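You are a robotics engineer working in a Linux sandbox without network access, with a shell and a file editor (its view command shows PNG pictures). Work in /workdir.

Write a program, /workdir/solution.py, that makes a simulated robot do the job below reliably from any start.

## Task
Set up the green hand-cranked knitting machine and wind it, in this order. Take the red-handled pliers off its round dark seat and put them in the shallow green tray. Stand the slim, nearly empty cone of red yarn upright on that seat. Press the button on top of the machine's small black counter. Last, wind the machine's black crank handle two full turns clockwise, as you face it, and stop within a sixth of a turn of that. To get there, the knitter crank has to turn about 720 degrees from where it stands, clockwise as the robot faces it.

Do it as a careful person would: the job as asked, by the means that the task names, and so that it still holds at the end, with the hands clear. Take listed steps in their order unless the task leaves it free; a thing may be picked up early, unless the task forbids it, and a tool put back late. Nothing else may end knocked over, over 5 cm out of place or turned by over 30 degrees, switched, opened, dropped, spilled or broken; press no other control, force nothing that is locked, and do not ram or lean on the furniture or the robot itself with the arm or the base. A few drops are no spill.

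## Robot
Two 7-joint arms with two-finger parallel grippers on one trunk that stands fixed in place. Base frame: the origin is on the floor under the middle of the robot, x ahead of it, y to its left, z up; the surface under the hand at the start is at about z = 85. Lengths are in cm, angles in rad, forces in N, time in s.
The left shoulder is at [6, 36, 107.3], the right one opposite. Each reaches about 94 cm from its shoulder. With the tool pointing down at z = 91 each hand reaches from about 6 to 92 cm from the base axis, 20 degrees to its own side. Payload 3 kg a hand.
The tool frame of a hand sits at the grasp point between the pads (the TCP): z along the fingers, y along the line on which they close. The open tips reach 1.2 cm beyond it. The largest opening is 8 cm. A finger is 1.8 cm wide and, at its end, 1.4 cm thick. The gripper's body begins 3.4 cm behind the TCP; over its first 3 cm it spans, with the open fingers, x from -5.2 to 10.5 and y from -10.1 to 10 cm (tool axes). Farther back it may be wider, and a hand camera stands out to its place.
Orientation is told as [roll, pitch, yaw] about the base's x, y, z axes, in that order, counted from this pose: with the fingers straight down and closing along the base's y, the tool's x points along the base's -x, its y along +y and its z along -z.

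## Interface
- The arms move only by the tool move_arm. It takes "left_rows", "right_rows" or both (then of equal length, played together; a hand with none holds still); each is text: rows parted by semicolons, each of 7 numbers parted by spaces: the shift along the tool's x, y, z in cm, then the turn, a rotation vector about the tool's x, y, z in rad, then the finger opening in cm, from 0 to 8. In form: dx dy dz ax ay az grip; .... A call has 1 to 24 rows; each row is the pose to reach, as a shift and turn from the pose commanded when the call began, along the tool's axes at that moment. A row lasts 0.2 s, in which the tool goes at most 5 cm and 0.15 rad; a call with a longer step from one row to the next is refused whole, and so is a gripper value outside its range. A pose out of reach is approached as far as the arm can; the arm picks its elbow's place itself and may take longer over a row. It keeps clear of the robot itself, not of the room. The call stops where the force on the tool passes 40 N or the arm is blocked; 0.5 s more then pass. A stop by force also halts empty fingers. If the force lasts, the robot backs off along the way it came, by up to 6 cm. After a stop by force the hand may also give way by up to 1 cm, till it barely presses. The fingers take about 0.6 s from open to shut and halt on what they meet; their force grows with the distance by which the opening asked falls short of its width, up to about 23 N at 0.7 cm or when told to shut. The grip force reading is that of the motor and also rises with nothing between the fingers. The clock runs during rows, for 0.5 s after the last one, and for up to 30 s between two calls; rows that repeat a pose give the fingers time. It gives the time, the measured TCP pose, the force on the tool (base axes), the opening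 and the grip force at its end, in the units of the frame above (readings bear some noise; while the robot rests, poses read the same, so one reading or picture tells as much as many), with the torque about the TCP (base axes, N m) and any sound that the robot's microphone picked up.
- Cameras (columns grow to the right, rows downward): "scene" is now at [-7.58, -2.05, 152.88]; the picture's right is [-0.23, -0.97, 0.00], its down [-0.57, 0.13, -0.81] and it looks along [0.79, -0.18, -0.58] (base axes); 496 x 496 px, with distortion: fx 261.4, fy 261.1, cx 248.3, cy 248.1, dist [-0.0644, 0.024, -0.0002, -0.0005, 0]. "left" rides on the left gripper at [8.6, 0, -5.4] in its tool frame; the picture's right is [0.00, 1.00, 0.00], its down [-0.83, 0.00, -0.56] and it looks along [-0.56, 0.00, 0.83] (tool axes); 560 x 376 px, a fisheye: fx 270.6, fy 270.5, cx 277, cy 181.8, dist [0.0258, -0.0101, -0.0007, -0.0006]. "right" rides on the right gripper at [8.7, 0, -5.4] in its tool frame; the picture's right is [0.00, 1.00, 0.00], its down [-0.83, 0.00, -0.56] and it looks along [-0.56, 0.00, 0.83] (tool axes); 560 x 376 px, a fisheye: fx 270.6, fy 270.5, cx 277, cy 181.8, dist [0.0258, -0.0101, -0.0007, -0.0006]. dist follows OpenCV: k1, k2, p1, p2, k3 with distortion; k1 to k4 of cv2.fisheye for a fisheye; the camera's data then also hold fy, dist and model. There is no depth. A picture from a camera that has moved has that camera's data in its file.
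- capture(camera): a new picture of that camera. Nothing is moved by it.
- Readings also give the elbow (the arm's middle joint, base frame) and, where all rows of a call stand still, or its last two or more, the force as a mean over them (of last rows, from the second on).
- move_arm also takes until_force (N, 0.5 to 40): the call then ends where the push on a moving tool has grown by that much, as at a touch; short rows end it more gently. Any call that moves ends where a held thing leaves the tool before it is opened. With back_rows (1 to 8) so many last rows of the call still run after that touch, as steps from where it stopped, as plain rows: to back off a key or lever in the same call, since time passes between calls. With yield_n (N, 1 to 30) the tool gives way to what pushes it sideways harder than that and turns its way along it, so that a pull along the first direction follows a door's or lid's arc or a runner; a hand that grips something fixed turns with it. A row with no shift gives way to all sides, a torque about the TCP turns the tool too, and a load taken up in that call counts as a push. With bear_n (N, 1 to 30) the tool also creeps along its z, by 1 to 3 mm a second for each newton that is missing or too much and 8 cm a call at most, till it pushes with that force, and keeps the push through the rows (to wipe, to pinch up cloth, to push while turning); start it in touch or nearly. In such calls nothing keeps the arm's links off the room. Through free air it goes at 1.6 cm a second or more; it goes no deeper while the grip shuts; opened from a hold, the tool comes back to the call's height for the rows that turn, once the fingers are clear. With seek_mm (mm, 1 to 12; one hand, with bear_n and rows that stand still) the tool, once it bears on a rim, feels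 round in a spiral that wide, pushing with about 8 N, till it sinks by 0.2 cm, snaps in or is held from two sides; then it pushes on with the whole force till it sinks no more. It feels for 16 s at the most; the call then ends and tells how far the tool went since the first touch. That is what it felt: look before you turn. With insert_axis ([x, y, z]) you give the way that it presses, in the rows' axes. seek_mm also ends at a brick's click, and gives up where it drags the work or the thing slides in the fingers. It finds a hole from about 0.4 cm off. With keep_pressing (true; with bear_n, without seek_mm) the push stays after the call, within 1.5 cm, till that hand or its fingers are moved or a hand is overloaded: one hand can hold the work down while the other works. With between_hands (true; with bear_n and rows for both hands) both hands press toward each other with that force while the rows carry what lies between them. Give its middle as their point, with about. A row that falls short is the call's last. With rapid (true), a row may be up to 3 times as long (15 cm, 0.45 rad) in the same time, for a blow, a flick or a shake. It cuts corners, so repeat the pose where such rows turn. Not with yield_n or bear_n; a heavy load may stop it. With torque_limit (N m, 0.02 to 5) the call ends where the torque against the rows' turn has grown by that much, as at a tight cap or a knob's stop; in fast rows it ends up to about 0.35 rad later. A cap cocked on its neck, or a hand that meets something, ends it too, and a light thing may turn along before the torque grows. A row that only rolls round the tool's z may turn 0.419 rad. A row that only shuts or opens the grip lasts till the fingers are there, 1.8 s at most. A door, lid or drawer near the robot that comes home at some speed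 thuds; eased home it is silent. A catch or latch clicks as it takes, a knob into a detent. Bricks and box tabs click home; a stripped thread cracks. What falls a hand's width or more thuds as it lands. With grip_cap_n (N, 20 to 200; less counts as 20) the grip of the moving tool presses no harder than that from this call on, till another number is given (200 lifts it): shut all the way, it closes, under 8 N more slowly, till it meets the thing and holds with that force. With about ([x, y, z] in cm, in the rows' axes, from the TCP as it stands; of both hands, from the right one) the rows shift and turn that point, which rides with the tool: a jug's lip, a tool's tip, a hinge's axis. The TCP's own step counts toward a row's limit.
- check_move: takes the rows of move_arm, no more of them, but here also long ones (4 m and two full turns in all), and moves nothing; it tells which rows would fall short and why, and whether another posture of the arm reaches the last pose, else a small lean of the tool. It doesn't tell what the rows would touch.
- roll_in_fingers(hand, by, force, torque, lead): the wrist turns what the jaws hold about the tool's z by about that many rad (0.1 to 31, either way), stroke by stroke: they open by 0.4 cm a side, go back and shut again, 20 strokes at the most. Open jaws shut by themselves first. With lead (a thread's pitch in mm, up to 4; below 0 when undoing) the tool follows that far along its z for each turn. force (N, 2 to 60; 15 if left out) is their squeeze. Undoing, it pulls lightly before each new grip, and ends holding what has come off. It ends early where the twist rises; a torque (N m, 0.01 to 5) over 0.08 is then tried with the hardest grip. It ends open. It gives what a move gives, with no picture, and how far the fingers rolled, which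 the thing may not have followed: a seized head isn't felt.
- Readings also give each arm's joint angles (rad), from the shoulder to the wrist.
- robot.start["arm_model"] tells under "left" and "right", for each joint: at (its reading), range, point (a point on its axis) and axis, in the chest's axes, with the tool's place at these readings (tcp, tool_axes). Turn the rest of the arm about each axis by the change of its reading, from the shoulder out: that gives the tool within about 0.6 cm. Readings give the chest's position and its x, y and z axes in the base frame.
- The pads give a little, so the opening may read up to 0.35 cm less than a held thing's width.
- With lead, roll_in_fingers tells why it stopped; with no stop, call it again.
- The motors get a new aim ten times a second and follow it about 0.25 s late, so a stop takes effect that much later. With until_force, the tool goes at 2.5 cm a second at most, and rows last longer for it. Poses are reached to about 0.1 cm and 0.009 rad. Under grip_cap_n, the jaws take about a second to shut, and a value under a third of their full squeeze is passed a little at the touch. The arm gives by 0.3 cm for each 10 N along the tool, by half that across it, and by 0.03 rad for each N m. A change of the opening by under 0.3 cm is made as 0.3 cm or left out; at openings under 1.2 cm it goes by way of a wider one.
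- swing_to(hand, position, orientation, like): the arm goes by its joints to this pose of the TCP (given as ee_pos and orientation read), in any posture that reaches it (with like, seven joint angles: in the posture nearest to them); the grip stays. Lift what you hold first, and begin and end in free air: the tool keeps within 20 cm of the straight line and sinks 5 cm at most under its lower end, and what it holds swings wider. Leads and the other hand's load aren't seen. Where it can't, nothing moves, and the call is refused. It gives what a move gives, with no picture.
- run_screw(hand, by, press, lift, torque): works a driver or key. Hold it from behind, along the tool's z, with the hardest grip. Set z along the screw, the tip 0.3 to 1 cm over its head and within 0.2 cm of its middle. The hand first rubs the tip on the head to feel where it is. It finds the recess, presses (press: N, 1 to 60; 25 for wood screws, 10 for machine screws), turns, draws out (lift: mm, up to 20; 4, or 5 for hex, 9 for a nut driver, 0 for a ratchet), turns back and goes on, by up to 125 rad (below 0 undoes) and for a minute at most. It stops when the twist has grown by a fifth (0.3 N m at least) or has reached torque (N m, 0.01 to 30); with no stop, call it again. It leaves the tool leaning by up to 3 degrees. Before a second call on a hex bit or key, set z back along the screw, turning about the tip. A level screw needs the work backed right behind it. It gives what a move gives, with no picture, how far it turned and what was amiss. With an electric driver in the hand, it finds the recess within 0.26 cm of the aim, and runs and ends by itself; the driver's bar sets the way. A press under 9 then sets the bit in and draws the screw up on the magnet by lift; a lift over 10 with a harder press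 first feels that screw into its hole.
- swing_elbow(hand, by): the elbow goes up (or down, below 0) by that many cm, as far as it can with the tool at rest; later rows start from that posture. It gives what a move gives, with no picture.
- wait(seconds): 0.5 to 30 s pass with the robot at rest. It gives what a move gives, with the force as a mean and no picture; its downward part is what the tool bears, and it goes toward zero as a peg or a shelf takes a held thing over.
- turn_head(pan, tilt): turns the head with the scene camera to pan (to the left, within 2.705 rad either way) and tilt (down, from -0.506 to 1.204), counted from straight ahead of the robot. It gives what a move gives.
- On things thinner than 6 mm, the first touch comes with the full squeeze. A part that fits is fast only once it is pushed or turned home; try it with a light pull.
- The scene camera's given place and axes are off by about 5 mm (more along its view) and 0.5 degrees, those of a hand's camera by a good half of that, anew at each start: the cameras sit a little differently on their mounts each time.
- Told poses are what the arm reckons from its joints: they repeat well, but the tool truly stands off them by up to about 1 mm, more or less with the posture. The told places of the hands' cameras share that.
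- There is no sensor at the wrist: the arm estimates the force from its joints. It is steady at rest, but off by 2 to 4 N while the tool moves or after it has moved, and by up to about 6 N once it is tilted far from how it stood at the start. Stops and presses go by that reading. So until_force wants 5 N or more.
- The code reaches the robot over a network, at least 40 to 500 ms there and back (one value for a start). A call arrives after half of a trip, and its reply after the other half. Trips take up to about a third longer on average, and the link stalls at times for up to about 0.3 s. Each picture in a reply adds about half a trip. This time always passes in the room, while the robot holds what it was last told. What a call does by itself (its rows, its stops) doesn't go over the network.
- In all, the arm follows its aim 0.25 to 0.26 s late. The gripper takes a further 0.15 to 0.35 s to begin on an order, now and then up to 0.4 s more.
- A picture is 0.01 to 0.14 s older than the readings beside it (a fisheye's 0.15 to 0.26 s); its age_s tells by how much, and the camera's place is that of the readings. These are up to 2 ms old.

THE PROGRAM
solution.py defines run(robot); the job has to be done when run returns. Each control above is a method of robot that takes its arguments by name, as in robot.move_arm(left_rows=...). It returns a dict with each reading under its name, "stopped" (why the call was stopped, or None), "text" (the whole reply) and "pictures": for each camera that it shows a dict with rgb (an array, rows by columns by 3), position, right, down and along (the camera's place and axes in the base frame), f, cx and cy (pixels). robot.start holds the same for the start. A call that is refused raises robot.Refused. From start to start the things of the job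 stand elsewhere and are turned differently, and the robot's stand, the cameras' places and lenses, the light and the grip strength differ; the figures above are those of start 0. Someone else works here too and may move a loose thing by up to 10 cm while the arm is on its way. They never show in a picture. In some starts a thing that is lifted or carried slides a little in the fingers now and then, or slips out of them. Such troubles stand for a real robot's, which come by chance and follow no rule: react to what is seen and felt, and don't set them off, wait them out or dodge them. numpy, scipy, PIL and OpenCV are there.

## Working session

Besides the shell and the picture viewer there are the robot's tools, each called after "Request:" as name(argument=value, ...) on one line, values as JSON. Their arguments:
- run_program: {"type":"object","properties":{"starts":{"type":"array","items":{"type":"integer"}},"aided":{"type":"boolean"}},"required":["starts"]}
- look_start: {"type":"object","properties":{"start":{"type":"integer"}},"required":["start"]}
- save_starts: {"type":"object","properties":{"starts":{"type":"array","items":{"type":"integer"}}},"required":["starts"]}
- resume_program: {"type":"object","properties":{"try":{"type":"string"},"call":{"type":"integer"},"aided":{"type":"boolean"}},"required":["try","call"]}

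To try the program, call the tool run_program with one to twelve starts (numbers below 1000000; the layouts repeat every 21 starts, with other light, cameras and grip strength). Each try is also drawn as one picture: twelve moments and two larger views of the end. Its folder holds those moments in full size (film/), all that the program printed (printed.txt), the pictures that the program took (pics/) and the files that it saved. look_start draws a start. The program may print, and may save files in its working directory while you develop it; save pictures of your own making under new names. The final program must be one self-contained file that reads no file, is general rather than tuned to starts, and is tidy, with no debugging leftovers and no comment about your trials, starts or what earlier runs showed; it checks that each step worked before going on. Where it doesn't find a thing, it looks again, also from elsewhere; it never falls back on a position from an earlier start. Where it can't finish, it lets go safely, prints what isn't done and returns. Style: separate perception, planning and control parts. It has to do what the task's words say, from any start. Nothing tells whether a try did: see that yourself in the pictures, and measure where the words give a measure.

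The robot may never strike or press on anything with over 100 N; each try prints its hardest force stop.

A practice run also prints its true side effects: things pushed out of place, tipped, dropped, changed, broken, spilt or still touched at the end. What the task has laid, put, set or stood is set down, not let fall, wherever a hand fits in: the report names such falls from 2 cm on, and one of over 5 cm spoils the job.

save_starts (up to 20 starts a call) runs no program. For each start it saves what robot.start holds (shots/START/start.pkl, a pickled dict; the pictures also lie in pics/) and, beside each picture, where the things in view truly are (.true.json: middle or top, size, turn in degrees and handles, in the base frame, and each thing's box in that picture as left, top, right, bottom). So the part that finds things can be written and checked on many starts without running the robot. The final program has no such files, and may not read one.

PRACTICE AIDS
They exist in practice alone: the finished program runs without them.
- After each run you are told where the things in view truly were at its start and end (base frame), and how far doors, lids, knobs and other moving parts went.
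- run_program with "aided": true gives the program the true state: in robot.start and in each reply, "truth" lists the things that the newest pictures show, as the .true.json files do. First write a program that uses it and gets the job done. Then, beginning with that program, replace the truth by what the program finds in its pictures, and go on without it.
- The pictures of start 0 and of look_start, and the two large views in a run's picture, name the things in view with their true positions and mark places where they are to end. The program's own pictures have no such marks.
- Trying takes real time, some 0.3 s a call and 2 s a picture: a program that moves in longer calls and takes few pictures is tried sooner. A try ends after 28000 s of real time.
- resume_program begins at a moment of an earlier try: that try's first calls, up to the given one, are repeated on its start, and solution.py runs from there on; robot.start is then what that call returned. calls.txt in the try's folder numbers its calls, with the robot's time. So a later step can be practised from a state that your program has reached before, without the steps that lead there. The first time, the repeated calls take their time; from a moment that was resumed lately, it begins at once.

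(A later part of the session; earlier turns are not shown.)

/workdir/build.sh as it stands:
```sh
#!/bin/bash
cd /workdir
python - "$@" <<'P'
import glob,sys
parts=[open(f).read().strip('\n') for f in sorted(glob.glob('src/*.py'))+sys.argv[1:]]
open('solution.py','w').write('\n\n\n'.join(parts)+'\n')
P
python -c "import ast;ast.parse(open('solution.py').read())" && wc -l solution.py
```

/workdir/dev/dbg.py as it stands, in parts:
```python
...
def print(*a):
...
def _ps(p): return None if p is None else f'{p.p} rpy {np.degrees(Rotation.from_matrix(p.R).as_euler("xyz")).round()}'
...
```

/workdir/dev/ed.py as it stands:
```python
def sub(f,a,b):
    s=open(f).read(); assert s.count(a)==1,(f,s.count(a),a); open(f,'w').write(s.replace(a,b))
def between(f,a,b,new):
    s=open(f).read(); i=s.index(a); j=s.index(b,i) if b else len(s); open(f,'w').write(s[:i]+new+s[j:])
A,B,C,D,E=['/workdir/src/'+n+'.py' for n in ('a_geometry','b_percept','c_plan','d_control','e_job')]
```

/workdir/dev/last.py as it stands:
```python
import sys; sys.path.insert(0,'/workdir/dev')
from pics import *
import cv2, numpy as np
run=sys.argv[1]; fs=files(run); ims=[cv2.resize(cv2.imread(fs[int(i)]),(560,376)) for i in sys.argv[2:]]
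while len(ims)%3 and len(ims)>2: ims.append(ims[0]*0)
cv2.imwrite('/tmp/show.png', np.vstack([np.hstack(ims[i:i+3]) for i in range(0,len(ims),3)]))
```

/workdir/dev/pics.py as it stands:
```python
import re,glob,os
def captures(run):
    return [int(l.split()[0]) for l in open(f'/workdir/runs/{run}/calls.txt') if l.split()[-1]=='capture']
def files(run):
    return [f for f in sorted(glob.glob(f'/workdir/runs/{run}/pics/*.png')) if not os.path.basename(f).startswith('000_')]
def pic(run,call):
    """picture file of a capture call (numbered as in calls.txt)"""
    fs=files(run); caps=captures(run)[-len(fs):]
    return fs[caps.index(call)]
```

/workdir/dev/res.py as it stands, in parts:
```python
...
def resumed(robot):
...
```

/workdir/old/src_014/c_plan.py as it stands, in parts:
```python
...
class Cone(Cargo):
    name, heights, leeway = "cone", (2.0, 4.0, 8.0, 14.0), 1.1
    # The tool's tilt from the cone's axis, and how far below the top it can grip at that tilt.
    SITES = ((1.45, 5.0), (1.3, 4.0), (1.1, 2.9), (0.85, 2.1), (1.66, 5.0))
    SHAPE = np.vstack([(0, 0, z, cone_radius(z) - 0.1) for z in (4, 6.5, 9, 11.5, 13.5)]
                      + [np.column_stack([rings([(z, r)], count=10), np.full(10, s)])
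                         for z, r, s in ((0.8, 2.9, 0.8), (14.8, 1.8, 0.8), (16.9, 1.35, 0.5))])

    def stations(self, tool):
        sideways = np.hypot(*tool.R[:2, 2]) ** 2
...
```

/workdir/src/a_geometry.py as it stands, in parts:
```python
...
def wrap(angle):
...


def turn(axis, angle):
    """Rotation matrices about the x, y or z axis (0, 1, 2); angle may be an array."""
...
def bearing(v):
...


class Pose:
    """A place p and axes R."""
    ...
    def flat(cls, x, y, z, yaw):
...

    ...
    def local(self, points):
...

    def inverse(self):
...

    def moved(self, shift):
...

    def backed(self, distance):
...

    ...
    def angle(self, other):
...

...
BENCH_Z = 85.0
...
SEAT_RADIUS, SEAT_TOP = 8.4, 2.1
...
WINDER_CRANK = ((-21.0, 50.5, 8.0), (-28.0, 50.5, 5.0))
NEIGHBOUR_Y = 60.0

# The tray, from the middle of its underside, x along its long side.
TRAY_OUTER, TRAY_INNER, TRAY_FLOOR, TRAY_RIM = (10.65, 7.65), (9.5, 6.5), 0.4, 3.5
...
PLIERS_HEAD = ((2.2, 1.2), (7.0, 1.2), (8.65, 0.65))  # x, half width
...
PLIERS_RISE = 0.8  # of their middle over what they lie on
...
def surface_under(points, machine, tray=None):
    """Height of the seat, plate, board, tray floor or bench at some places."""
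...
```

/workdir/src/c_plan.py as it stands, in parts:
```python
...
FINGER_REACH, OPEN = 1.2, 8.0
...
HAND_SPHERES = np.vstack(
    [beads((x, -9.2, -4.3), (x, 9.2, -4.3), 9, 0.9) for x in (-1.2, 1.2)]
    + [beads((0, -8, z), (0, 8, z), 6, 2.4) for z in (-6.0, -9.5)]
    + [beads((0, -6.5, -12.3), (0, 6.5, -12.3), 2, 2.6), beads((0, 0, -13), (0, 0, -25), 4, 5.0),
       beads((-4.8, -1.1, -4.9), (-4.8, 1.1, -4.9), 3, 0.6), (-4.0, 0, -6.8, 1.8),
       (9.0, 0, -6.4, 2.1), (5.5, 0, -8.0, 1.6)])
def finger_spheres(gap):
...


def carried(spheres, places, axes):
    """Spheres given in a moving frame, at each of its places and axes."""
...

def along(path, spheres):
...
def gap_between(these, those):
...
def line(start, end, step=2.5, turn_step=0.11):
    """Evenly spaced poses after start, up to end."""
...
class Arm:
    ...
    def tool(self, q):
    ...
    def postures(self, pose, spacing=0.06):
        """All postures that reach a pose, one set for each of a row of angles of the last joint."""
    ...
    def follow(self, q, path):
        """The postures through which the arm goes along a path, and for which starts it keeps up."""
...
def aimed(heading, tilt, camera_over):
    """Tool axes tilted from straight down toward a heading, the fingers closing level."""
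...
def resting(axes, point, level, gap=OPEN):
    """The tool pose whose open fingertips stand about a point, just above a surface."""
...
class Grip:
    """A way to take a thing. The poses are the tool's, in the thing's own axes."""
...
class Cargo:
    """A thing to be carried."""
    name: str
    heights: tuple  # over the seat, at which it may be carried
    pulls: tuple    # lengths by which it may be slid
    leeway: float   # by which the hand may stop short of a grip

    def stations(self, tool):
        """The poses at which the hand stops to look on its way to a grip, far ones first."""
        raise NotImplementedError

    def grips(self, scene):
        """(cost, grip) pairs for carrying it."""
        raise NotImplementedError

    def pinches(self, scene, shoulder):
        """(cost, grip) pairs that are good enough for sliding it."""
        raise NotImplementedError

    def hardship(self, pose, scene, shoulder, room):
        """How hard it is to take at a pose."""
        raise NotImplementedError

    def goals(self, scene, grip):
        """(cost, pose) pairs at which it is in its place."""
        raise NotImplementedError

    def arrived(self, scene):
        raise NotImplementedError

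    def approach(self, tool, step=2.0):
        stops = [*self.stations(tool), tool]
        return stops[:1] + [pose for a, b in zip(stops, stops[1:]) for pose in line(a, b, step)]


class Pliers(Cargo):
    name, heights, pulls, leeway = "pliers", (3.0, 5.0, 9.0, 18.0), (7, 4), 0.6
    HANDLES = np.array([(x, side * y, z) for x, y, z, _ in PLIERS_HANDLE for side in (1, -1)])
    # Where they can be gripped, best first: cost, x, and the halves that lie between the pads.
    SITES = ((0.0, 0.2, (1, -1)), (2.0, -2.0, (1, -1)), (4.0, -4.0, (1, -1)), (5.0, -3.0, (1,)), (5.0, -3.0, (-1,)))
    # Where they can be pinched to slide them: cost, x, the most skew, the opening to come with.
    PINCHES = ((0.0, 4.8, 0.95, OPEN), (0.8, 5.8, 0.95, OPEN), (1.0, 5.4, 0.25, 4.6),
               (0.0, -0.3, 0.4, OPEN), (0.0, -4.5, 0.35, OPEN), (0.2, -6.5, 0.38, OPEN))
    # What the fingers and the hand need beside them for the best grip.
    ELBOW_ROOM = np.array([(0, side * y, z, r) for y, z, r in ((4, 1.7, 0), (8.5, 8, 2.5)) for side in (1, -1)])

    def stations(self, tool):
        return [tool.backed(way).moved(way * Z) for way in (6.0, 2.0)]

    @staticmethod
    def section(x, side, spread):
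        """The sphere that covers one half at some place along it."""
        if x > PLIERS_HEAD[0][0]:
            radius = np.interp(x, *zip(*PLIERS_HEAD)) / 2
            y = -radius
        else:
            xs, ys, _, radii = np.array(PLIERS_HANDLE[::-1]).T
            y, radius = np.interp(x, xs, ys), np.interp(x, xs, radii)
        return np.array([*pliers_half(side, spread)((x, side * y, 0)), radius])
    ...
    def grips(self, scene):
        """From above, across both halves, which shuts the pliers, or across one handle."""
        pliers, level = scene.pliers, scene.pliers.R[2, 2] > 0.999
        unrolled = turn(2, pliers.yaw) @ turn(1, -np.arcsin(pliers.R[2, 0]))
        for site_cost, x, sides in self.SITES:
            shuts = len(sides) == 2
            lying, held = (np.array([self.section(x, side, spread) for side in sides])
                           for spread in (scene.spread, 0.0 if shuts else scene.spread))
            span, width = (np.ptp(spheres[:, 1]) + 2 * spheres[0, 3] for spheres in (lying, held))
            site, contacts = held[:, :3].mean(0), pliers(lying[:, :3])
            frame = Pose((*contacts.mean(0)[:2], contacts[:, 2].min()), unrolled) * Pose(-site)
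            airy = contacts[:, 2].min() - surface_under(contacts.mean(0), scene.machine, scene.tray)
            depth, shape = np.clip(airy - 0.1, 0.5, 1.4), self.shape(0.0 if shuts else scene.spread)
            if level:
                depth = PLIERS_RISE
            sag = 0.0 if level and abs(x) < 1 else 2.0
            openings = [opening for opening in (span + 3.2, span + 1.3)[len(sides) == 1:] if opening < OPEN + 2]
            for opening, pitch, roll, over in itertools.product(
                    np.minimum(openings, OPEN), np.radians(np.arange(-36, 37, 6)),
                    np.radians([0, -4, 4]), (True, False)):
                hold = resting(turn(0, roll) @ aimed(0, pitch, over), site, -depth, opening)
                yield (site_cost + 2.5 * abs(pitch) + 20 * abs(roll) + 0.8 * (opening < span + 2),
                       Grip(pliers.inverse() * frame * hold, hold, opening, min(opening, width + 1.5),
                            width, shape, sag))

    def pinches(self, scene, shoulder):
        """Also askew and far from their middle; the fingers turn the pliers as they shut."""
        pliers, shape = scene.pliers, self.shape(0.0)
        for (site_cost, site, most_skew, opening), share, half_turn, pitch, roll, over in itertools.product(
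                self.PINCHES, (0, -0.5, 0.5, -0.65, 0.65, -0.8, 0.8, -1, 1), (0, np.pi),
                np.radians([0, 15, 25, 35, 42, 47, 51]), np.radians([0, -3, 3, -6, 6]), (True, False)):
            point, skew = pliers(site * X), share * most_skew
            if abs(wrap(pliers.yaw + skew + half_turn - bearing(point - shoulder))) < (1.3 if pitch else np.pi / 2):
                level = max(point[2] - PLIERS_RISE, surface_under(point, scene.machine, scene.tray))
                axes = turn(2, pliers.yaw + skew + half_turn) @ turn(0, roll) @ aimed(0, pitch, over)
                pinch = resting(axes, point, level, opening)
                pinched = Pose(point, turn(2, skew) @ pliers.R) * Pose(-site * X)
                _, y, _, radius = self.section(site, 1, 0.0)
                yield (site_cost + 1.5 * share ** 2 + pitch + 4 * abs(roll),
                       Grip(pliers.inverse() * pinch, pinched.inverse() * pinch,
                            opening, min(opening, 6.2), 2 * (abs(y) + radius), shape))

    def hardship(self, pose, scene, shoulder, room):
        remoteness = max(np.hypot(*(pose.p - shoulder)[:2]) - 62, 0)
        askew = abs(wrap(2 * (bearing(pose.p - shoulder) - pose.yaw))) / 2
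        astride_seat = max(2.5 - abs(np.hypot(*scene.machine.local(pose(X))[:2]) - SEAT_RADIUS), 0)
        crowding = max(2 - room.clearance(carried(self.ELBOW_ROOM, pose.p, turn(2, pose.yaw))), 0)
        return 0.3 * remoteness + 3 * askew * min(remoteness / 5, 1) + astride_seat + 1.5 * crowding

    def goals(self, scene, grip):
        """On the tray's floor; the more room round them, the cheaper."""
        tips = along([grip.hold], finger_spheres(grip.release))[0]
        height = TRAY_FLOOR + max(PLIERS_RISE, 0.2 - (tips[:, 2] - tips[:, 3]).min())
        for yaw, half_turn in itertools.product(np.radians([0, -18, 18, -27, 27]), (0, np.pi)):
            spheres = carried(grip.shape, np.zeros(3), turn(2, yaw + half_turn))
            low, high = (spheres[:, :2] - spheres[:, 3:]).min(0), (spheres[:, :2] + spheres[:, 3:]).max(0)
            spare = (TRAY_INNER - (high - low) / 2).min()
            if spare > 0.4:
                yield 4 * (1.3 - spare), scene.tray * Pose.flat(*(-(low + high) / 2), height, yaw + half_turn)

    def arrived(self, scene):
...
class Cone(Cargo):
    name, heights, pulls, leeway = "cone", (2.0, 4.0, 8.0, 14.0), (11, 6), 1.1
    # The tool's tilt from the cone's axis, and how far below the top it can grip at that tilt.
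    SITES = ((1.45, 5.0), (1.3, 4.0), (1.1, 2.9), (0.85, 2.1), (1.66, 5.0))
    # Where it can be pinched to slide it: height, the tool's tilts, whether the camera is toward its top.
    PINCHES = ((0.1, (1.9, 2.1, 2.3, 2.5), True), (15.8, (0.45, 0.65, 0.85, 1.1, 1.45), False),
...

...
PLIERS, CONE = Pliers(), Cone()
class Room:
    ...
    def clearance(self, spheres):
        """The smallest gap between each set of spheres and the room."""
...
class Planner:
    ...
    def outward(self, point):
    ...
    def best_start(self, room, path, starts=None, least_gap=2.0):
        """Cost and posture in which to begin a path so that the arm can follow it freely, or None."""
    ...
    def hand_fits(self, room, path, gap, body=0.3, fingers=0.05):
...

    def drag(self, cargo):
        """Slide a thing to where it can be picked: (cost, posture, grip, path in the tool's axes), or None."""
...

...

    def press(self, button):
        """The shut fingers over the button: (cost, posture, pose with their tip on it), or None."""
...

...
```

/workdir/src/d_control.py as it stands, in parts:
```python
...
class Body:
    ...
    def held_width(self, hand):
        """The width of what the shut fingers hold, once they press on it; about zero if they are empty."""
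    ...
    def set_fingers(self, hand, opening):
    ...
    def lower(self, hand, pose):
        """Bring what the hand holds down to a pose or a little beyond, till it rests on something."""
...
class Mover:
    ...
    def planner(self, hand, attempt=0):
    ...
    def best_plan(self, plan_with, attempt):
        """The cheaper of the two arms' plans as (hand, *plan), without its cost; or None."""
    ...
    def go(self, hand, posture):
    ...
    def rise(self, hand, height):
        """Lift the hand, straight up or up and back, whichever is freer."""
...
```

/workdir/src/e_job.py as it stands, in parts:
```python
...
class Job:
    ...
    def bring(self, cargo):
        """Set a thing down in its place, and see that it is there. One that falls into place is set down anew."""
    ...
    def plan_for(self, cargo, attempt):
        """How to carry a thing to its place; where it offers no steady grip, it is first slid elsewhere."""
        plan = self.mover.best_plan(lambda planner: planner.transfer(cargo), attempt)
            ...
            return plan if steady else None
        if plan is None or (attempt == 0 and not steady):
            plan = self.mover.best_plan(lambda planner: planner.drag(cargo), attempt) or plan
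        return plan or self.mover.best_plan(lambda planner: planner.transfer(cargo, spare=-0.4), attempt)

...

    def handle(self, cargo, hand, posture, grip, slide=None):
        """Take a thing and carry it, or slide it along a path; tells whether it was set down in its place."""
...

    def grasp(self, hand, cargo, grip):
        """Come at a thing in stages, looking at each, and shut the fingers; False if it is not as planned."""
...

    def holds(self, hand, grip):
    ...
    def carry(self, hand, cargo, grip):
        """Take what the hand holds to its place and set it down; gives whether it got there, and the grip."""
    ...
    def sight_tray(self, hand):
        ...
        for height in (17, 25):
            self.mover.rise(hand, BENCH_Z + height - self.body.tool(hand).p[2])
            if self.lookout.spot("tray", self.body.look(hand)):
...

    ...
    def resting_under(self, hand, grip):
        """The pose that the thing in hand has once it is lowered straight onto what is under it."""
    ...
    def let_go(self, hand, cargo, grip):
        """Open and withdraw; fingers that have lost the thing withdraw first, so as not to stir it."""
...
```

```bash
cd /workdir && cp -r src old/src_021 && cat > /tmp/e.py <<'EOF'
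exec(open('dev/ed.py').read())
sub(A,"NEIGHBOUR_Y = 60.0\n","NEIGHBOUR_Y = 60.0\nFRONT_STRIP_X = -36.0  # before this lie the bench's edge and odds and ends\n")
sub(C,'''    heights: tuple  # over the seat, at which it may be carried
    pulls: tuple    # lengths by which it may be slid
    leeway: float   # by which the hand may stop short of a grip
''','''    heights: tuple  # over the seat, at which it may be carried
    leeway: float   # by which the hand may stop short of a grip
''')
sub(C,'''        """(cost, grip) pairs that are good enough for sliding it."""
        raise NotImplementedError
''','''        """(cost, grip) pairs that are good enough for shifting it."""
        raise NotImplementedError

    def pulls(self, scene):
        """Lengths by which it may be shifted."""
        raise NotImplementedError

    def propped(self, scene):
        """Whether it rests on something that it has to be lifted off."""
        return False
''')
sub(C,'''name, heights, pulls, leeway = "pliers", (3.0, 5.0, 9.0, 18.0), (7, 4), 0.6''','''name, heights, leeway = "pliers", (3.0, 5.0, 9.0, 18.0), 0.6''')
sub(C,'''name, heights, pulls, leeway = "cone", (2.0, 4.0, 8.0, 14.0), (11, 6), 1.1''','''name, heights, leeway = "cone", (2.0, 4.0, 8.0, 14.0), 1.1''')
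sub(C,"# Where they can be pinched to slide them:","# Where they can be pinched to shift them:")
sub(C,"# Where it can be pinched to slide it:","# Where it can be pinched to shift it:")
sub(C,'''for side in (1, -1)])

    def stations(self, tool):
        return [tool.backed(way).moved(way * Z) for way in (6.0, 2.0)]
''','''for side in (1, -1)])
    # The ground that they may cover once they are let go and fall flat.
    FOOTPRINT = np.array(list(itertools.product(np.linspace(-11, 10, 8), np.linspace(-6, 6, 5), [0])))

    def stations(self, tool):
        return [tool.backed(way).moved(way * Z) for way in (6.0, 2.0)]

    def pulls(self, scene):
        return (22, 17, 13, 9) if self.propped(scene) else (7, 4)

    def propped(self, scene):
        return scene.pliers.R[2, 2] < 0.999
''')
sub(C,"pliers, level = scene.pliers, scene.pliers.R[2, 2] > 0.999","pliers, level = scene.pliers, not self.propped(scene)")
sub(C,"            sag = 0.0 if level and abs(x) < 1 else 2.0\n","            sag = (2.0 * (abs(x) > 1) if level else 4.0) * (1 if shuts else 3)\n")
between(C,'''        """Also askew and far from their middle; the fingers turn the pliers as they shut."""''','''    def goals(self, scene, grip):
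        """On the tray's floor''','''        """Also askew and far from their middle; the fingers turn the pliers as they shut.

        Propped up, they are taken square on, and best by the head: that holds both halves however they roll.
        """
        pliers, shape, propped = scene.pliers, self.shape(0.0), self.propped(scene)
        shares = (0, -0.3, 0.3) if propped else (0, -0.5, 0.5, -0.65, 0.65, -0.8, 0.8, -1, 1)
        for (site_cost, site, most_skew, opening), share, half_turn, pitch, roll, over in itertools.product(
                self.PINCHES, shares, (0, np.pi),
                np.radians([0, 15, 25, 35, 42, 47, 51]), np.radians([0, -3, 3, -6, 6]), (True, False)):
            point, skew = pliers(site * X), share * most_skew
            if abs(wrap(pliers.yaw + skew + half_turn - bearing(point - shoulder))) < (1.3 if pitch else np.pi / 2):
                level = max(point[2] - PLIERS_RISE - 0.6 * propped, surface_under(point, scene.machine, scene.tray))
                axes = turn(2, pliers.yaw + skew + half_turn) @ turn(0, roll) @ aimed(0, pitch, over)
                pinch = resting(axes, point, level, opening)
                pinched = Pose(point, turn(2, skew) @ pliers.R) * Pose(-site * X)
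                _, y, _, radius = self.section(site, 1, 0.0)
                sag = 6.0 * (propped and site < PLIERS_HEAD[0][0])
                yield (site_cost + 1.5 * share ** 2 + pitch + 4 * abs(roll) + sag,
                       Grip(pliers.inverse() * pinch, pinched.inverse() * pinch,
                            opening, opening, 2 * (abs(y) + radius), shape, sag))

    def hardship(self, pose, scene, shoulder, room):
        remoteness = max(np.hypot(*(pose.p - shoulder)[:2]) - 62, 0)
        askew = abs(wrap(2 * (bearing(pose.p - shoulder) - pose.yaw))) / 2
        astride_seat = max(2.5 - abs(np.hypot(*scene.machine.local(pose(X))[:2]) - SEAT_RADIUS), 0)
        crowding = max(2 - room.clearance(carried(self.ELBOW_ROOM, pose.p, turn(2, pose.yaw))), 0)
        unevenness = 0.0
        if self.propped(scene):
            ground = Pose.flat(*pose.p, pose.yaw)(self.FOOTPRINT)
            on_tray = (np.abs(scene.tray.local(ground)[:, :2]) < TRAY_OUTER).all(1)
            unevenness = (surface_under(ground, scene.machine) - scene.machine.p[2] + TRAY_RIM * on_tray).mean()
        return 0.3 * remoteness + 3 * askew * min(remoteness / 5, 1) + astride_seat + 1.5 * crowding + 15 * unevenness

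''')
sub(C,'''    @staticmethod
    def headings(cone):''','''    def pulls(self, scene):
        return 11, 6

    @staticmethod
    def headings(cone):''')
between(C,"    def drag(self, cargo):","    def press(self, button):",'''    def shift(self, cargo):
        """Move a thing to where it can be picked: (cost, posture, grip, path in the tool's axes), or None.

        It is slid there, unless it is propped up on something; then it is lifted.
        """
        pose, room, free_room = getattr(self.scene, cargo.name), self.room(), self.room(cargo.name)
        pinches = cargo.pinches(self.scene, self.arm.shoulder)
        for cost, grip in sorted(pinches, key=lambda option: option[0] + self.variety * self.random.random()):
            pinch, load = pose * grip.reach, grip.load
            if (gap_between(load, HAND_SPHERES) < 0.15 or not self.hand_fits(room, [pinch], grip.opening)
                    or gap_between(replace(grip, hold=grip.reach).load, finger_spheres(grip.opening)) < 0.3
                    or not len(self.arm.postures(pinch))):
                continue
            approach = cargo.approach(pinch, 1.0)
            if not self.hand_fits(room, approach, grip.opening) or not self.best_start(free_room, approach):
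                continue
            lift = (TRAY_RIM + 1.5 + grip.sag) * cargo.propped(self.scene) * Z
            for end in self.shift_ends(cargo, pinch, grip, free_room):
                up = line(pinch, pinch.moved(lift), 1.0) if lift.any() else []
                way = up + line(pinch.moved(lift), end.moved(lift), 1.0, 0.06)
                gaps = free_room.clearance(along([pinch, *way, end], load) + (0, 0, 1.5, 0.5))
                if (gaps.min() > min(gaps[0] - 0.1, 0.3) and self.hand_fits(free_room, way + [end], grip.opening)
                        and (start := self.best_start(free_room, approach + way))):
                    return cost + start[0], start[1], grip, [pinch.inverse() * pose for pose in way]
        return None

    def shift_ends(self, cargo, pinch, grip, room):
        """Tool poses that leave a pinched thing clearly easier to take, and well on the bench, best first."""
        def hardship(tool):
            pose = tool * grip.hold.inverse()
            overhang = FRONT_STRIP_X - self.scene.machine.local(pose(grip.shape[:, :3]))[:, 0].min()
            return cargo.hardship(pose, self.scene, self.arm.shoulder, room) + 0.5 * max(overhang, 0)

        ends = [Pose(pinch.p - pull * turn(2, self.outward(pinch.p) + swerve) @ X, turn(2, twist) @ pinch.R)
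                for pull in cargo.pulls(self.scene) for swerve in np.arange(-3, 3.1, 0.5)
                for twist in (0, 0.35, -0.35, 0.7, -0.7)]
        bar = hardship(pinch) - 1
        options = [(hardship(end) + 0.5 * end.angle(pinch), end) for end in ends]
        return [end for cost, end in sorted(options, key=lambda option: option[0]) if cost < bar][:40]

''')
sub(E,"it is first slid elsewhere.","it is first shifted elsewhere.")
sub(E,'''        if plan is None or (attempt == 0 and not steady):
            plan = self.mover.best_plan(lambda planner: planner.drag(cargo), attempt) or plan
''','''        worth_shifting = attempt % 4 < 3 if cargo.propped(self.scene) else attempt == 0
        if plan is None or (worth_shifting and not steady):
            plan = self.mover.best_plan(lambda planner: planner.shift(cargo), attempt) or plan
''')
between(E,"    def handle(self, cargo,","    def grasp(self,",'''    def handle(self, cargo, hand, posture, grip, way=None):
        """Take a thing and carry it, or shift it along a given way; tells whether it was set down in its place."""
        body, landed = self.body, False
        body.set_fingers(hand, OPEN)
        if not self.mover.go(hand, posture):
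            return False
        if self.grasp(hand, cargo, grip):
            if way or self.holds(hand, grip):
                if way:
                    body.follow(hand, [body.tool(hand) * pose for pose in way])
                else:
                    landed, grip = self.carry(hand, cargo, grip)
                self.fallen = body.held_width(hand) < self.EMPTY
                rest = self.resting_under(hand, grip) * grip.hold
                if not (landed or self.fallen) and body.tool(hand).p[2] > rest.p[2] + 1:
                    body.lower(hand, rest)
            setattr(self.scene, cargo.name, self.resting_under(hand, grip))
        self.let_go(hand, cargo, grip)
        return landed and not self.fallen

''')
EOF
python3 /tmp/e.py && sed -i 's/\.drag(/.shift(/' dev/pl7.py && cat > dev/x.py <<'EOF'


def run(robot):
    job = resumed(robot); scene, body = job.scene, job.body
    h = job.handle
    def handle(cargo, hand, posture, grip, way=None):
        print('@go', hand[0], 'shift' if way else 'carry', f'x{grip.hold.p[0]:.1f} sag{grip.sag}', _ps(scene.pliers), _TRUE['pliers'])
        return h(cargo, hand, posture, grip, way)
    job.handle = handle
    job.bring(PLIERS)
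    print('@end', _TRUE['pliers'], _TRUE.get('passed sample tray'))
EOF
./build.sh dev/dbg.py dev/res.py dev/x.py
```

```text
2156 solution.py
```

Request:
resume_program(try="021_start110", call=108, aided=true)

```text
start 110: the program ran to its end; ended at 322 s after 92 calls; force stops 0; side effects: pliers tipped; pliers was dropped, not set down; picture: runs/026_start110/film.png
truly, at the start (base frame, cm): pliers middle [81.7, -5.3, 87.9], turned -127.0 degrees; passed sample tray top [43.6, 32.7, 85.4], turned 122.0 degrees; nearly empty cone middle [60.4, -5.2, 93.7], turned 12.0 degrees; knitter supply seat top [81.0, -5.0, 87.1], turned -90.0 degrees; knitter zero button middle [69.0, -18.5, 91.6], slid to -0.0 (shut 0.0, open 0.4); knitter crank middle [62.8, -32.0, 99.0], turned to 0.0 degrees (shut 0.0, open 360.0); knitter cam ring middle [82.0, -32.1, 110.3], turned to 0.0 degrees (shut 0.0, open 360.0); passed sample tray middle [43.6, 32.7, 86.7], turned 122.0 degrees; hand winder platter middle [68.0, 45.5, 98.7], turned to 0.0 degrees (shut 0.0, open 360.0); hand winder crank middle [56.7, 45.5, 90.2], turned to 0.0 degrees (shut 0.0, open 360.0); wax ring middle [39.0, -5.1, 85.8], turned 90.0 degrees
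truly, at the end (base frame, cm): pliers middle [42.0, 34.4, 86.2], turned -35.0 degrees; passed sample tray top [40.9, 33.8, 85.4], turned 118.0 degrees; nearly empty cone middle [61.3, -7.6, 93.7], turned 25.0 degrees; knitter supply seat top [81.0, -5.0, 87.1], turned -90.0 degrees; knitter zero button middle [69.0, -18.5, 91.6], slid to -0.0 (shut 0.0, open 0.4); knitter crank middle [62.8, -32.0, 99.0], turned to 0.0 degrees (shut 0.0, open 360.0); passed sample tray middle [40.9, 33.8, 86.7], turned 118.0 degrees; hand winder crank middle [56.7, 45.5, 90.2], turned to 0.0 degrees (shut 0.0, open 360.0); wax ring middle [39.0, -5.1, 85.8], turned 90.0 degrees
truly, parts that move: knitter zero button slides from 0 (shut) to 4 (open) mm: -0 at the start, -0 to -0 on the way, -0 at the end; knitter crank turns from 0 (shut) to 360 (open) degrees: 0 at the start, 0 to 0 on the way, 0 at the end; knitter cam ring turns from 0 (shut) to 360 (open) degrees: 0 at the start, 0 to 0 on the way, 0 at the end; hand winder platter turns from 0 (shut) to 360 (open) degrees: 0 at the start, 0 to 0 on the way, 0 at the end; hand winder crank turns from 0 (shut) to 360 (open) degrees: 0 at the start, 0 to 0 on the way, 0 at the end; guides drawer slides from 0 (shut) to 360 (open) mm: 0 at the start, 0 to 0 on the way, 0 at the end
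@go l shift x4.8 sag0.0 [51.45 22.24 87.11] rpy [ -49.    7. -108.] ([51.2, 22.1, 87.8], -106.0, 50) | @go l carry x0.2 sag0.0 [52.    1.89 85.8 ] rpy [  0.   0. -38.] ([52.6, 2.6, 85.8], -37.0, 179) | rise left -4.590000000000003  | @end ([42.0, 34.4, 86.2], -35.0, 179) ([40.9, 33.8, 86.7], 118.0, 0) |
```

```bash
cd /workdir && cut -c1-175 runs/026_start110/log.txt | sed -n '/@go l shift/,$p' | grep -v swing_to
```

```text
@go l shift x4.8 sag0.0 [51.45 22.24 87.11] rpy [ -49.    7. -108.] ([51.2, 22.1, 87.8], -106.0, 50)
   #45 move_arm l n=1 t=246.4 p=[50.0, 17.77, 98.48] o=[-0.002, 0.005, 1.251] F=[-0.5, -0.1, -1.1] gap=8.01/0.1
   #46 capture left
spot pliers True [51.73 22.18 87.11] rpy [ -49.    7. -110.] spread 0.01
   #47 move_arm l n=4 t=248.0 p=[49.97, 17.73, 90.55] o=[0.0, 0.001, 1.217] F=[1.2, -1.1, 0.1] gap=8.01/0.1
   #48 capture left
spot pliers True [51.86 22.43 87.11] rpy [ -49.    7. -112.] spread 0.00
   #49 move_arm l n=12 t=251.2 p=[50.19, 18.01, 86.58] o=[0.0, 0.001, 1.187] F=[0.0, 0.1, 1.1] gap=8.01/0.0
   #50 move_arm l n=18 t=255.6 p=[50.17, 18.03, 86.56] o=[0.002, 0.001, 1.188] F=[-0.4, 0.0, 1.1] gap=2.2/8.8
   #51 move_arm l n=2 t=257.1 p=[50.2, 18.03, 86.57] o=[0.0, -0.002, 1.189] F=[0.6, -0.7, 0.9] gap=0.88/44.8
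grasp left pliers  -> True (0.1s)
   #52 move_arm l n=18 t=261.4 p=[49.8, 5.06, 91.54] o=[-0.003, 0.0, 1.192] F=[1.3, -0.3, -2.5] gap=0.88/44.8
   #53 move_arm l n=5 t=263.6 p=[49.81, 4.99, 87.33] o=[-0.003, 0.0, 1.19] F=[0.6, -1.1, -0.8] gap=0.88/45.4
   #54 move_arm l n=12 t=265.6 p=[49.83, 5.0, 86.55] o=[-0.005, -0.003, 1.189] F=[-1.5, -0.6, 0.7] gap=0.88/45.3 STOP stopped in row 7 (left hand): the force on the tool chang
   #55 move_arm l n=8 t=266.8 p=[49.81, 4.99, 86.5] o=[-0.002, -0.005, 1.192] F=[-0.7, -0.1, -0.5] gap=0.88/45.5 STOP stopped in row 3 (left hand): the force on the tool chang
   #56 move_arm l n=2 t=268.6 p=[49.84, 5.02, 86.45] o=[-0.004, -0.003, 1.19] F=[-0.3, 0.1, -0.3] gap=8.01/0.1
   #57 move_arm l n=6 t=270.4 p=[49.82, 5.06, 98.46] o=[-0.005, -0.002, 1.192] F=[0.6, 0.4, -2.8] gap=8.01/0.1
let_go left pliers  -> None (0.0s)
   #58 capture left
      true pliers [47.5, 9.0, 94.3] -110.0 90
      true passed sample tray [40.9, 33.8, 86.7] 118.0 0
spot pliers False None spread 0.00
   #62 capture left
      true pliers [52.6, 2.6, 85.8] -37.0 179
      true nearly empty cone [61.3, -7.6, 93.7] 25.0 0
spot pliers False [52.15  1.74 85.8 ] rpy [  0.   0. -38.] spread 0.00
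   #64 capture left
spot pliers True [52.    1.89 85.8 ] rpy [  0.   0. -38.] spread 0.01
search pliers -> None (1.1s)
best_plan  1 -> ('left', array([-0.11,  0.25,  0.78,  2.07, -0.22,  0.9 ,  0.13]), ['grip [0.2 0.  0.6] op 8.0 w 4.9']) (2.8s)
@go l carry x0.2 sag0.0 [52.    1.89 85.8 ] rpy [  0.   0. -38.] ([52.6, 2.6, 85.8], -37.0, 179)
   #66 move_arm l n=1 t=285.5 p=[52.19, 1.73, 98.36] o=[-0.002, 0.0, -0.66] F=[-0.4, -0.6, -0.6] gap=8.01/0.1
   #67 capture left
spot pliers True [52.1   1.89 85.8 ] rpy [  0.   0. -38.] spread 0.01
   #68 move_arm l n=4 t=287.1 p=[52.31, 1.75, 90.37] o=[-0.002, 0.0, -0.66] F=[0.1, -0.3, 1.7] gap=8.01/0.1
   #69 capture left
spot pliers True [52.01  1.88 85.8 ] rpy [  0.   0. -38.] spread 0.02
   #70 move_arm l n=11 t=290.0 p=[52.16, 1.75, 86.41] o=[-0.004, 0.0, -0.659] F=[1.4, -0.3, 2.2] gap=8.01/0.0
   #71 move_arm l n=11 t=293.0 p=[52.16, 1.8, 86.44] o=[0.004, 0.004, -0.66] F=[1.0, -0.9, 1.6] gap=4.9/21.2
   #72 move_arm l n=2 t=294.1 p=[52.17, 1.8, 86.44] o=[0.004, 0.006, -0.66] F=[1.2, -0.7, 1.7] gap=4.87/43.7
grasp left pliers  -> True (0.1s)
   #73 move_arm l n=14 t=298.5 p=[52.07, 1.79, 106.52] o=[0.004, 0.002, -0.66] F=[-0.8, 0.2, -0.9] gap=4.87/43.6
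   #74 move_arm l n=17 t=302.5 p=[43.72, 32.73, 106.59] o=[0.002, -0.002, -0.59] F=[0.9, -1.1, -0.5] gap=4.87/44.3
   #75 capture left
      true pliers [44.1, 33.5, 105.9] -33.0 179
tray_unmoved  -> False (0.0s)
land_pliers left  -> False (0.0s)
   #76 move_arm l n=2 t=303.7 p=[43.67, 32.75, 102.01] o=[0.002, -0.002, -0.59] F=[-0.2, -0.7, -0.5] gap=4.87/43.6
rise left -4.590000000000003 -> None (0.0s)
   #77 capture left
      true pliers [44.0, 33.5, 101.3] -33.0 179
spot tray True [40.69 33.78 85.  ] rpy [  0.   0. 118.] 
   #78 move_arm l n=7 t=305.9 p=[43.67, 32.72, 91.55] o=[0.002, -0.002, -0.59] F=[-0.6, 0.7, -1.4] gap=4.87/43.5
   #79 move_arm l n=8 t=308.1 p=[41.79, 33.65, 91.54] o=[0.0, -0.004, -0.607] F=[0.0, -0.5, -1.2] gap=4.87/43.3
   #80 capture left
      true pliers [42.1, 34.4, 90.9] -34.0 179
tray_unmoved  -> True (0.0s)
   #81 move_arm l n=4 t=310.4 p=[41.73, 33.67, 87.66] o=[-0.005, 0.003, -0.618] F=[0.1, -1.3, -0.3] gap=4.87/43.2
   #82 move_arm l n=12 t=312.3 p=[41.79, 33.65, 86.82] o=[0.0, 0.004, -0.618] F=[0.3, -0.8, 1.4] gap=4.87/43.2 STOP stopped in row 6 (left hand): the force on the tool changed
   #83 move_arm l n=8 t=313.6 p=[41.76, 33.65, 86.82] o=[-0.002, 0.004, -0.618] F=[-0.7, -0.9, -0.8] gap=4.87/43.6 STOP stopped in row 3 (left hand): the force on the tool cha
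land_pliers left  -> True (0.0s)
carry left pliers  -> True (0.5s)
   #84 move_arm l n=2 t=315.1 p=[41.76, 33.66, 86.82] o=[-0.002, 0.004, -0.618] F=[-0.5, -0.9, 1.2] gap=6.37/0.0
   #85 move_arm l n=6 t=317.0 p=[41.74, 33.68, 98.82] o=[-0.002, 0.004, -0.618] F=[0.3, 0.2, -0.8] gap=6.37/0.0
   #86 move_arm l n=2 t=318.4 p=[41.72, 33.67, 98.83] o=[0.0, 0.004, -0.618] F=[-0.1, 0.1, -0.6] gap=7.94/0.0
let_go left pliers  -> None (0.0s)
   #87 capture left
      true pliers [42.0, 34.4, 86.2] -35.0 179
spot pliers False [41.54 33.67 86.2 ] rpy [  0.   0. -35.] spread 0.01
   #89 capture left
spot tray True [40.69 33.59 85.  ] rpy [  0.   0. 118.] 
search tray -> None (0.3s)
   #91 capture left
spot pliers True [41.55 33.63 86.2 ] rpy [  0.   0. -35.] spread 0.00
search pliers -> None (0.7s)
@end ([42.0, 34.4, 86.2], -35.0, 179) ([40.9, 33.8, 86.7], 118.0, 0)
```

```bash
cd /workdir && python3 dev/last.py 026_start110 -13 -12 -11 -10 -9 -8; ls runs/026_start110/film
```

```text
00_171s.png
01_180s.png
02_194s.png
03_203s.png
04_207s.png
05_209s.png
06_225s.png
07_240s.png
08_270s.png
09_285s.png
10_318s.png
11_322s.png
```

View /tmp/show.png

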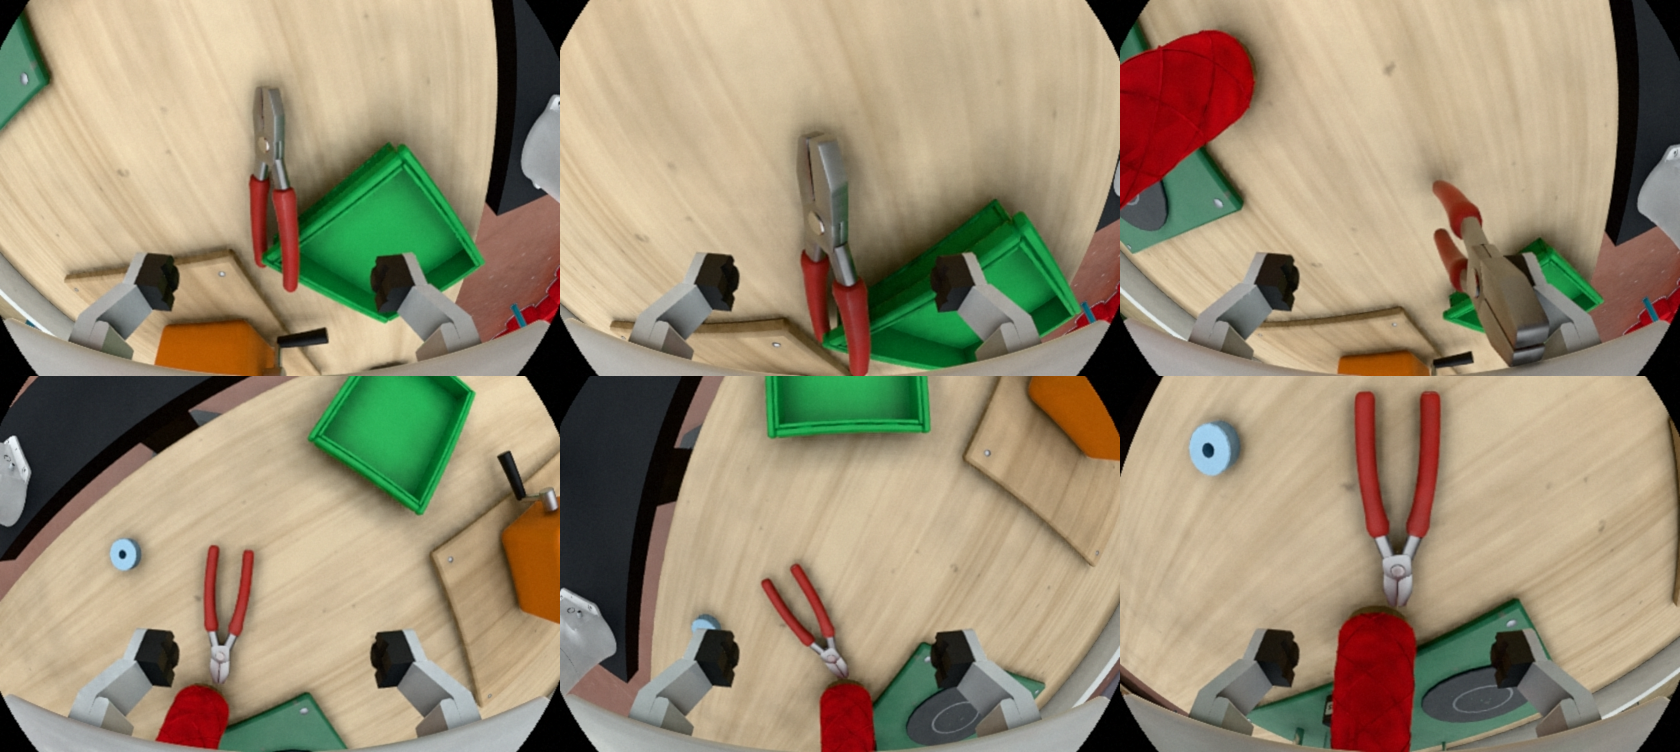

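```bash
cd /workdir && python3 - <<'EOF'
import sys; sys.path.insert(0,'dev')
from pics import *
import cv2, numpy as np
fs=files('026_start110'); a=cv2.imread(fs[-11])[160:376,280:520]; b=cv2.imread(fs[-12])[110:326,150:390]
cv2.imwrite('/tmp/show.png', np.hstack([cv2.resize(x,None,fx=3,fy=3,interpolation=cv2.INTER_CUBIC) for x in (a,b)]))
EOF
```

```text
(no output)
```

View /tmp/show.png

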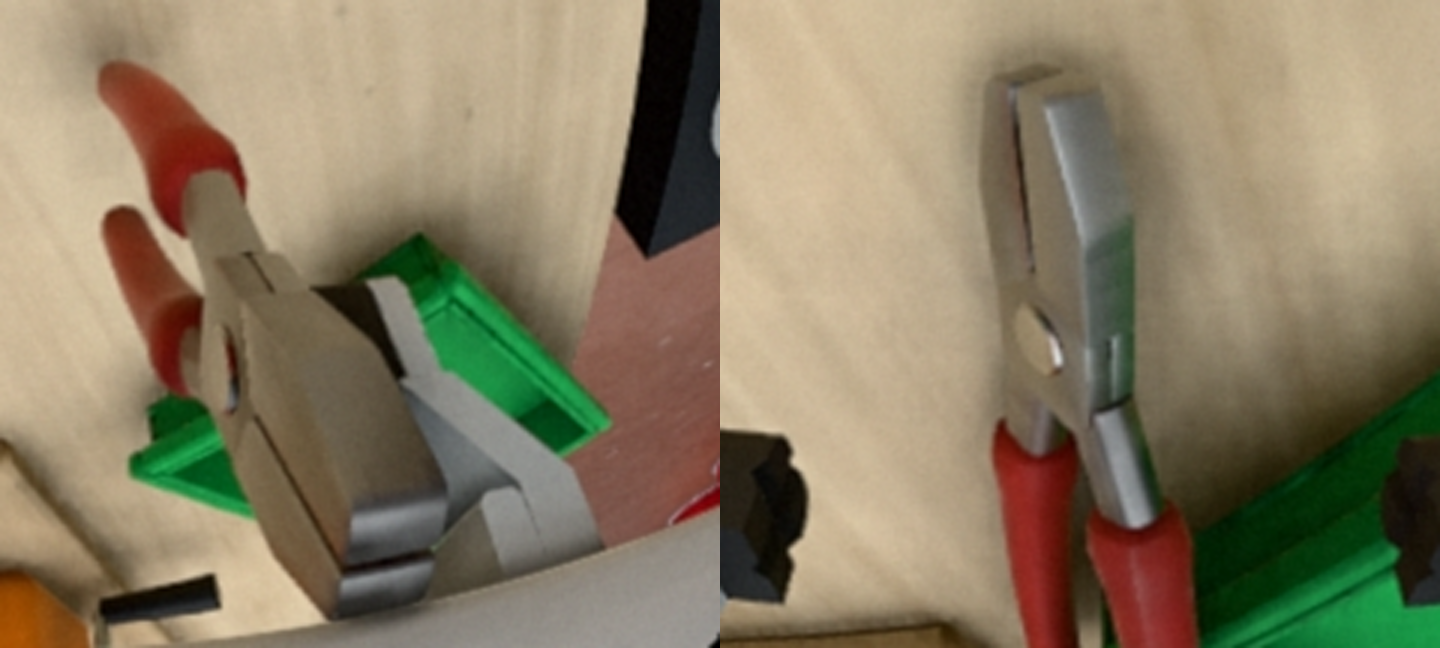

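```bash
cd /workdir && cat > /tmp/e.py <<'EOF'
exec(open('dev/ed.py').read())
between(C,'''    def pinches(self, scene, shoulder):
        """Also askew''','''    def goals(self, scene, grip):
        """On the tray's floor''','''    def pinches(self, scene, shoulder):
        """Also askew and far from their middle; the fingers turn the pliers as they shut."""
        pliers, shape, propped = scene.pliers, self.shape(0.0), self.propped(scene)
        for (site_cost, site, most_skew, opening), share, half_turn, pitch, roll, over in itertools.product(
                self.PROPPED_PINCHES if propped else self.PINCHES, (0, -0.5, 0.5, -0.65, 0.65, -0.8, 0.8, -1, 1),
                (0, np.pi), np.radians([0, 15, 25, 35, 42, 47, 51]), np.radians([0, -3, 3, -6, 6]), (True, False)):
            point, skew = pliers(site * X), share * most_skew
            if abs(wrap(pliers.yaw + skew + half_turn - bearing(point - shoulder))) < (1.3 if pitch else np.pi / 2):
                level = max(point[2] - PLIERS_RISE - 0.6 * propped, surface_under(point, scene.machine, scene.tray))
                axes = turn(2, pliers.yaw + skew + half_turn) @ turn(0, roll) @ aimed(0, pitch, over)
                pinch = resting(axes, point, level, opening)
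                pinched = Pose(point, turn(2, skew) @ pliers.R) * Pose(-site * X)
                _, y, _, radius = self.section(site, 1, 0.0)
                width, sag = 2 * (abs(y) + radius), 6.0 * (propped and site < PLIERS_HEAD[0][0])
                yield (site_cost + 1.5 * share ** 2 + pitch + 4 * abs(roll),
                       Grip(pliers.inverse() * pinch, pinched.inverse() * pinch,
                            opening, min(opening, width + 1.5 if propped else 6.2), width, shape, sag))

    def righting(self, scene):
        """Level lengthwise, and rolled back as far as the hand may lean, so that they settle on the same face."""
        pliers = scene.pliers
        roll = np.arctan2(pliers.R[2, 1], pliers.R[2, 2])
        return turn(2, pliers.yaw) @ turn(0, roll - np.clip(roll, -0.35, 0.35)) @ pliers.R.T

    def hardship(self, pose, scene, shoulder, room):
        remoteness = max(np.hypot(*(pose.p - shoulder)[:2]) - 62, 0)
        askew = abs(wrap(2 * (bearing(pose.p - shoulder) - pose.yaw))) / 2
        astride_seat = max(2.5 - abs(np.hypot(*scene.machine.local(pose(X))[:2]) - SEAT_RADIUS), 0)
        crowding = max(2 - room.clearance(carried(self.ELBOW_ROOM, pose.p, turn(2, pose.yaw))), 0)
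        if self.propped(scene):
            ground = carried(self.FOOTPRINT, np.append(pose.p[:2], room.floor), turn(2, pose.yaw))
            crowding += 10 * np.maximum(3 - room.clearance(ground[:, None]), 0).mean()
        return 0.3 * remoteness + 3 * askew * min(remoteness / 5, 1) + astride_seat + 1.5 * crowding

''')
sub(C,'''(0.0, -4.5, 0.35, OPEN), (0.2, -6.5, 0.38, OPEN))
''','''(0.0, -4.5, 0.35, OPEN), (0.2, -6.5, 0.38, OPEN))
    # Propped up, they are best lifted by the jaws: that holds both halves however they roll in the fingers.
    PROPPED_PINCHES = ((0.0, 6.5, 0.3, OPEN), (1.0, 6.5, 0.2, 4.6), (6.0, -0.3, 0.2, OPEN), (6.0, -4.5, 0.2, OPEN))
''')
sub(C,'''    # The ground that they may cover once they are let go and fall flat.
    FOOTPRINT = np.array(list(itertools.product(np.linspace(-11, 10, 8), np.linspace(-6, 6, 5), [0])))
''','''    # Points over the ground that they may cover once they are let go and settle.
    FOOTPRINT = np.array(list(itertools.product(np.linspace(-11, 11, 9), np.linspace(-6, 6, 5), [3.0], [0.0])))
''')
sub(C,'''        """Whether it rests on something that it has to be lifted off."""
        return False
''','''        """Whether it rests on something that it has to be lifted off."""
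        return False

    def righting(self, scene):
        """The turn to give it while it is shifted."""
        return np.eye(3)
''')
sub(C,'''                gaps = free_room.clearance(along([pinch, *way, end], load) + (0, 0, 1.5, 0.5))
                if (gaps.min() > min(gaps[0] - 0.1, 0.3) and self.hand_fits(free_room, way + [end], grip.opening)
''','''                whole = [pinch, *way, end.moved(0.4 * lift)]
                gaps = free_room.clearance(along(whole, load) + (0, 0, 1.5, 0.5))
                if (gaps.min() > min(gaps[0] - 0.1, 0.3) and self.hand_fits(free_room, whole, grip.opening)
''')
sub(C,'''        ends = [Pose(pinch.p - pull * turn(2, self.outward(pinch.p) + swerve) @ X, turn(2, twist) @ pinch.R)
''','''        axes = cargo.righting(self.scene) @ pinch.R
        ends = [Pose(pinch.p - pull * turn(2, self.outward(pinch.p) + swerve) @ X, turn(2, twist) @ axes)
''')
sub(E,"self.mover.rise(hand, BENCH_Z + height - self.body.tool(hand).p[2])","self.mover.rise(hand, max(BENCH_Z + height - self.body.tool(hand).p[2], 0))")
EOF
python3 /tmp/e.py && ./build.sh dev/dbg.py dev/res.py dev/x.py
```

```text
2164 solution.py
```

Request:
resume_program(try="021_start110", call=108, aided=true)

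```text
start 110: the program ran to its end; ended at 319 s after 90 calls; force stops 0; side effects: none; picture: runs/027_start110/film.png
truly, at the start (base frame, cm): pliers middle [81.7, -5.3, 87.9], turned -127.0 degrees; passed sample tray top [43.6, 32.7, 85.4], turned 122.0 degrees; nearly empty cone middle [60.4, -5.2, 93.7], turned 12.0 degrees; knitter supply seat top [81.0, -5.0, 87.1], turned -90.0 degrees; knitter zero button middle [69.0, -18.5, 91.6], slid to -0.0 (shut 0.0, open 0.4); knitter crank middle [62.8, -32.0, 99.0], turned to 0.0 degrees (shut 0.0, open 360.0); knitter cam ring middle [82.0, -32.1, 110.3], turned to 0.0 degrees (shut 0.0, open 360.0); passed sample tray middle [43.6, 32.7, 86.7], turned 122.0 degrees; hand winder platter middle [68.0, 45.5, 98.7], turned to 0.0 degrees (shut 0.0, open 360.0); hand winder crank middle [56.7, 45.5, 90.2], turned to 0.0 degrees (shut 0.0, open 360.0); wax ring middle [39.0, -5.1, 85.8], turned 90.0 degrees
truly, at the end (base frame, cm): pliers middle [41.2, 32.0, 86.2], turned -86.0 degrees; passed sample tray top [42.0, 32.1, 85.4], turned 117.0 degrees; nearly empty cone middle [60.4, -5.2, 93.7], turned 12.0 degrees; knitter supply seat top [81.0, -5.0, 87.1], turned -90.0 degrees; knitter zero button middle [69.0, -18.5, 91.6], slid to -0.0 (shut 0.0, open 0.4); knitter crank middle [62.8, -32.0, 99.0], turned to 0.0 degrees (shut 0.0, open 360.0); passed sample tray middle [42.0, 32.1, 86.7], turned 117.0 degrees; hand winder crank middle [56.7, 45.5, 90.2], turned to 0.0 degrees (shut 0.0, open 360.0); wax ring middle [39.0, -5.1, 85.8], turned 90.0 degrees
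truly, parts that move: knitter zero button slides from 0 (shut) to 4 (open) mm: -0 at the start, -0 to -0 on the way, -0 at the end; knitter crank turns from 0 (shut) to 360 (open) degrees: 0 at the start, 0 to 0 on the way, 0 at the end; knitter cam ring turns from 0 (shut) to 360 (open) degrees: 0 at the start, 0 to 0 on the way, 0 at the end; hand winder platter turns from 0 (shut) to 360 (open) degrees: 0 at the start, 0 to 0 on the way, 0 at the end; hand winder crank turns from 0 (shut) to 360 (open) degrees: 0 at the start, 0 to 0 on the way, 0 at the end; guides drawer slides from 0 (shut) to 360 (open) mm: 0 at the start, 0 to 0 on the way, 0 at the end
@go l shift x6.5 sag0.0 [51.51 22.35 87.52] rpy [ -49.    7. -108.] ([51.2, 22.1, 87.8], -106.0, 50) | @go r carry x0.2 sag0.0 [52.13  8.7  85.8 ] rpy [   0.    0. -116.] ([51.1, 9.3, 85.8], -116.0, 1) | @end ([41.2, 32.0, 86.2], -86.0, 1) ([42.0, 32.1, 86.7], 117.0, 0) |
```

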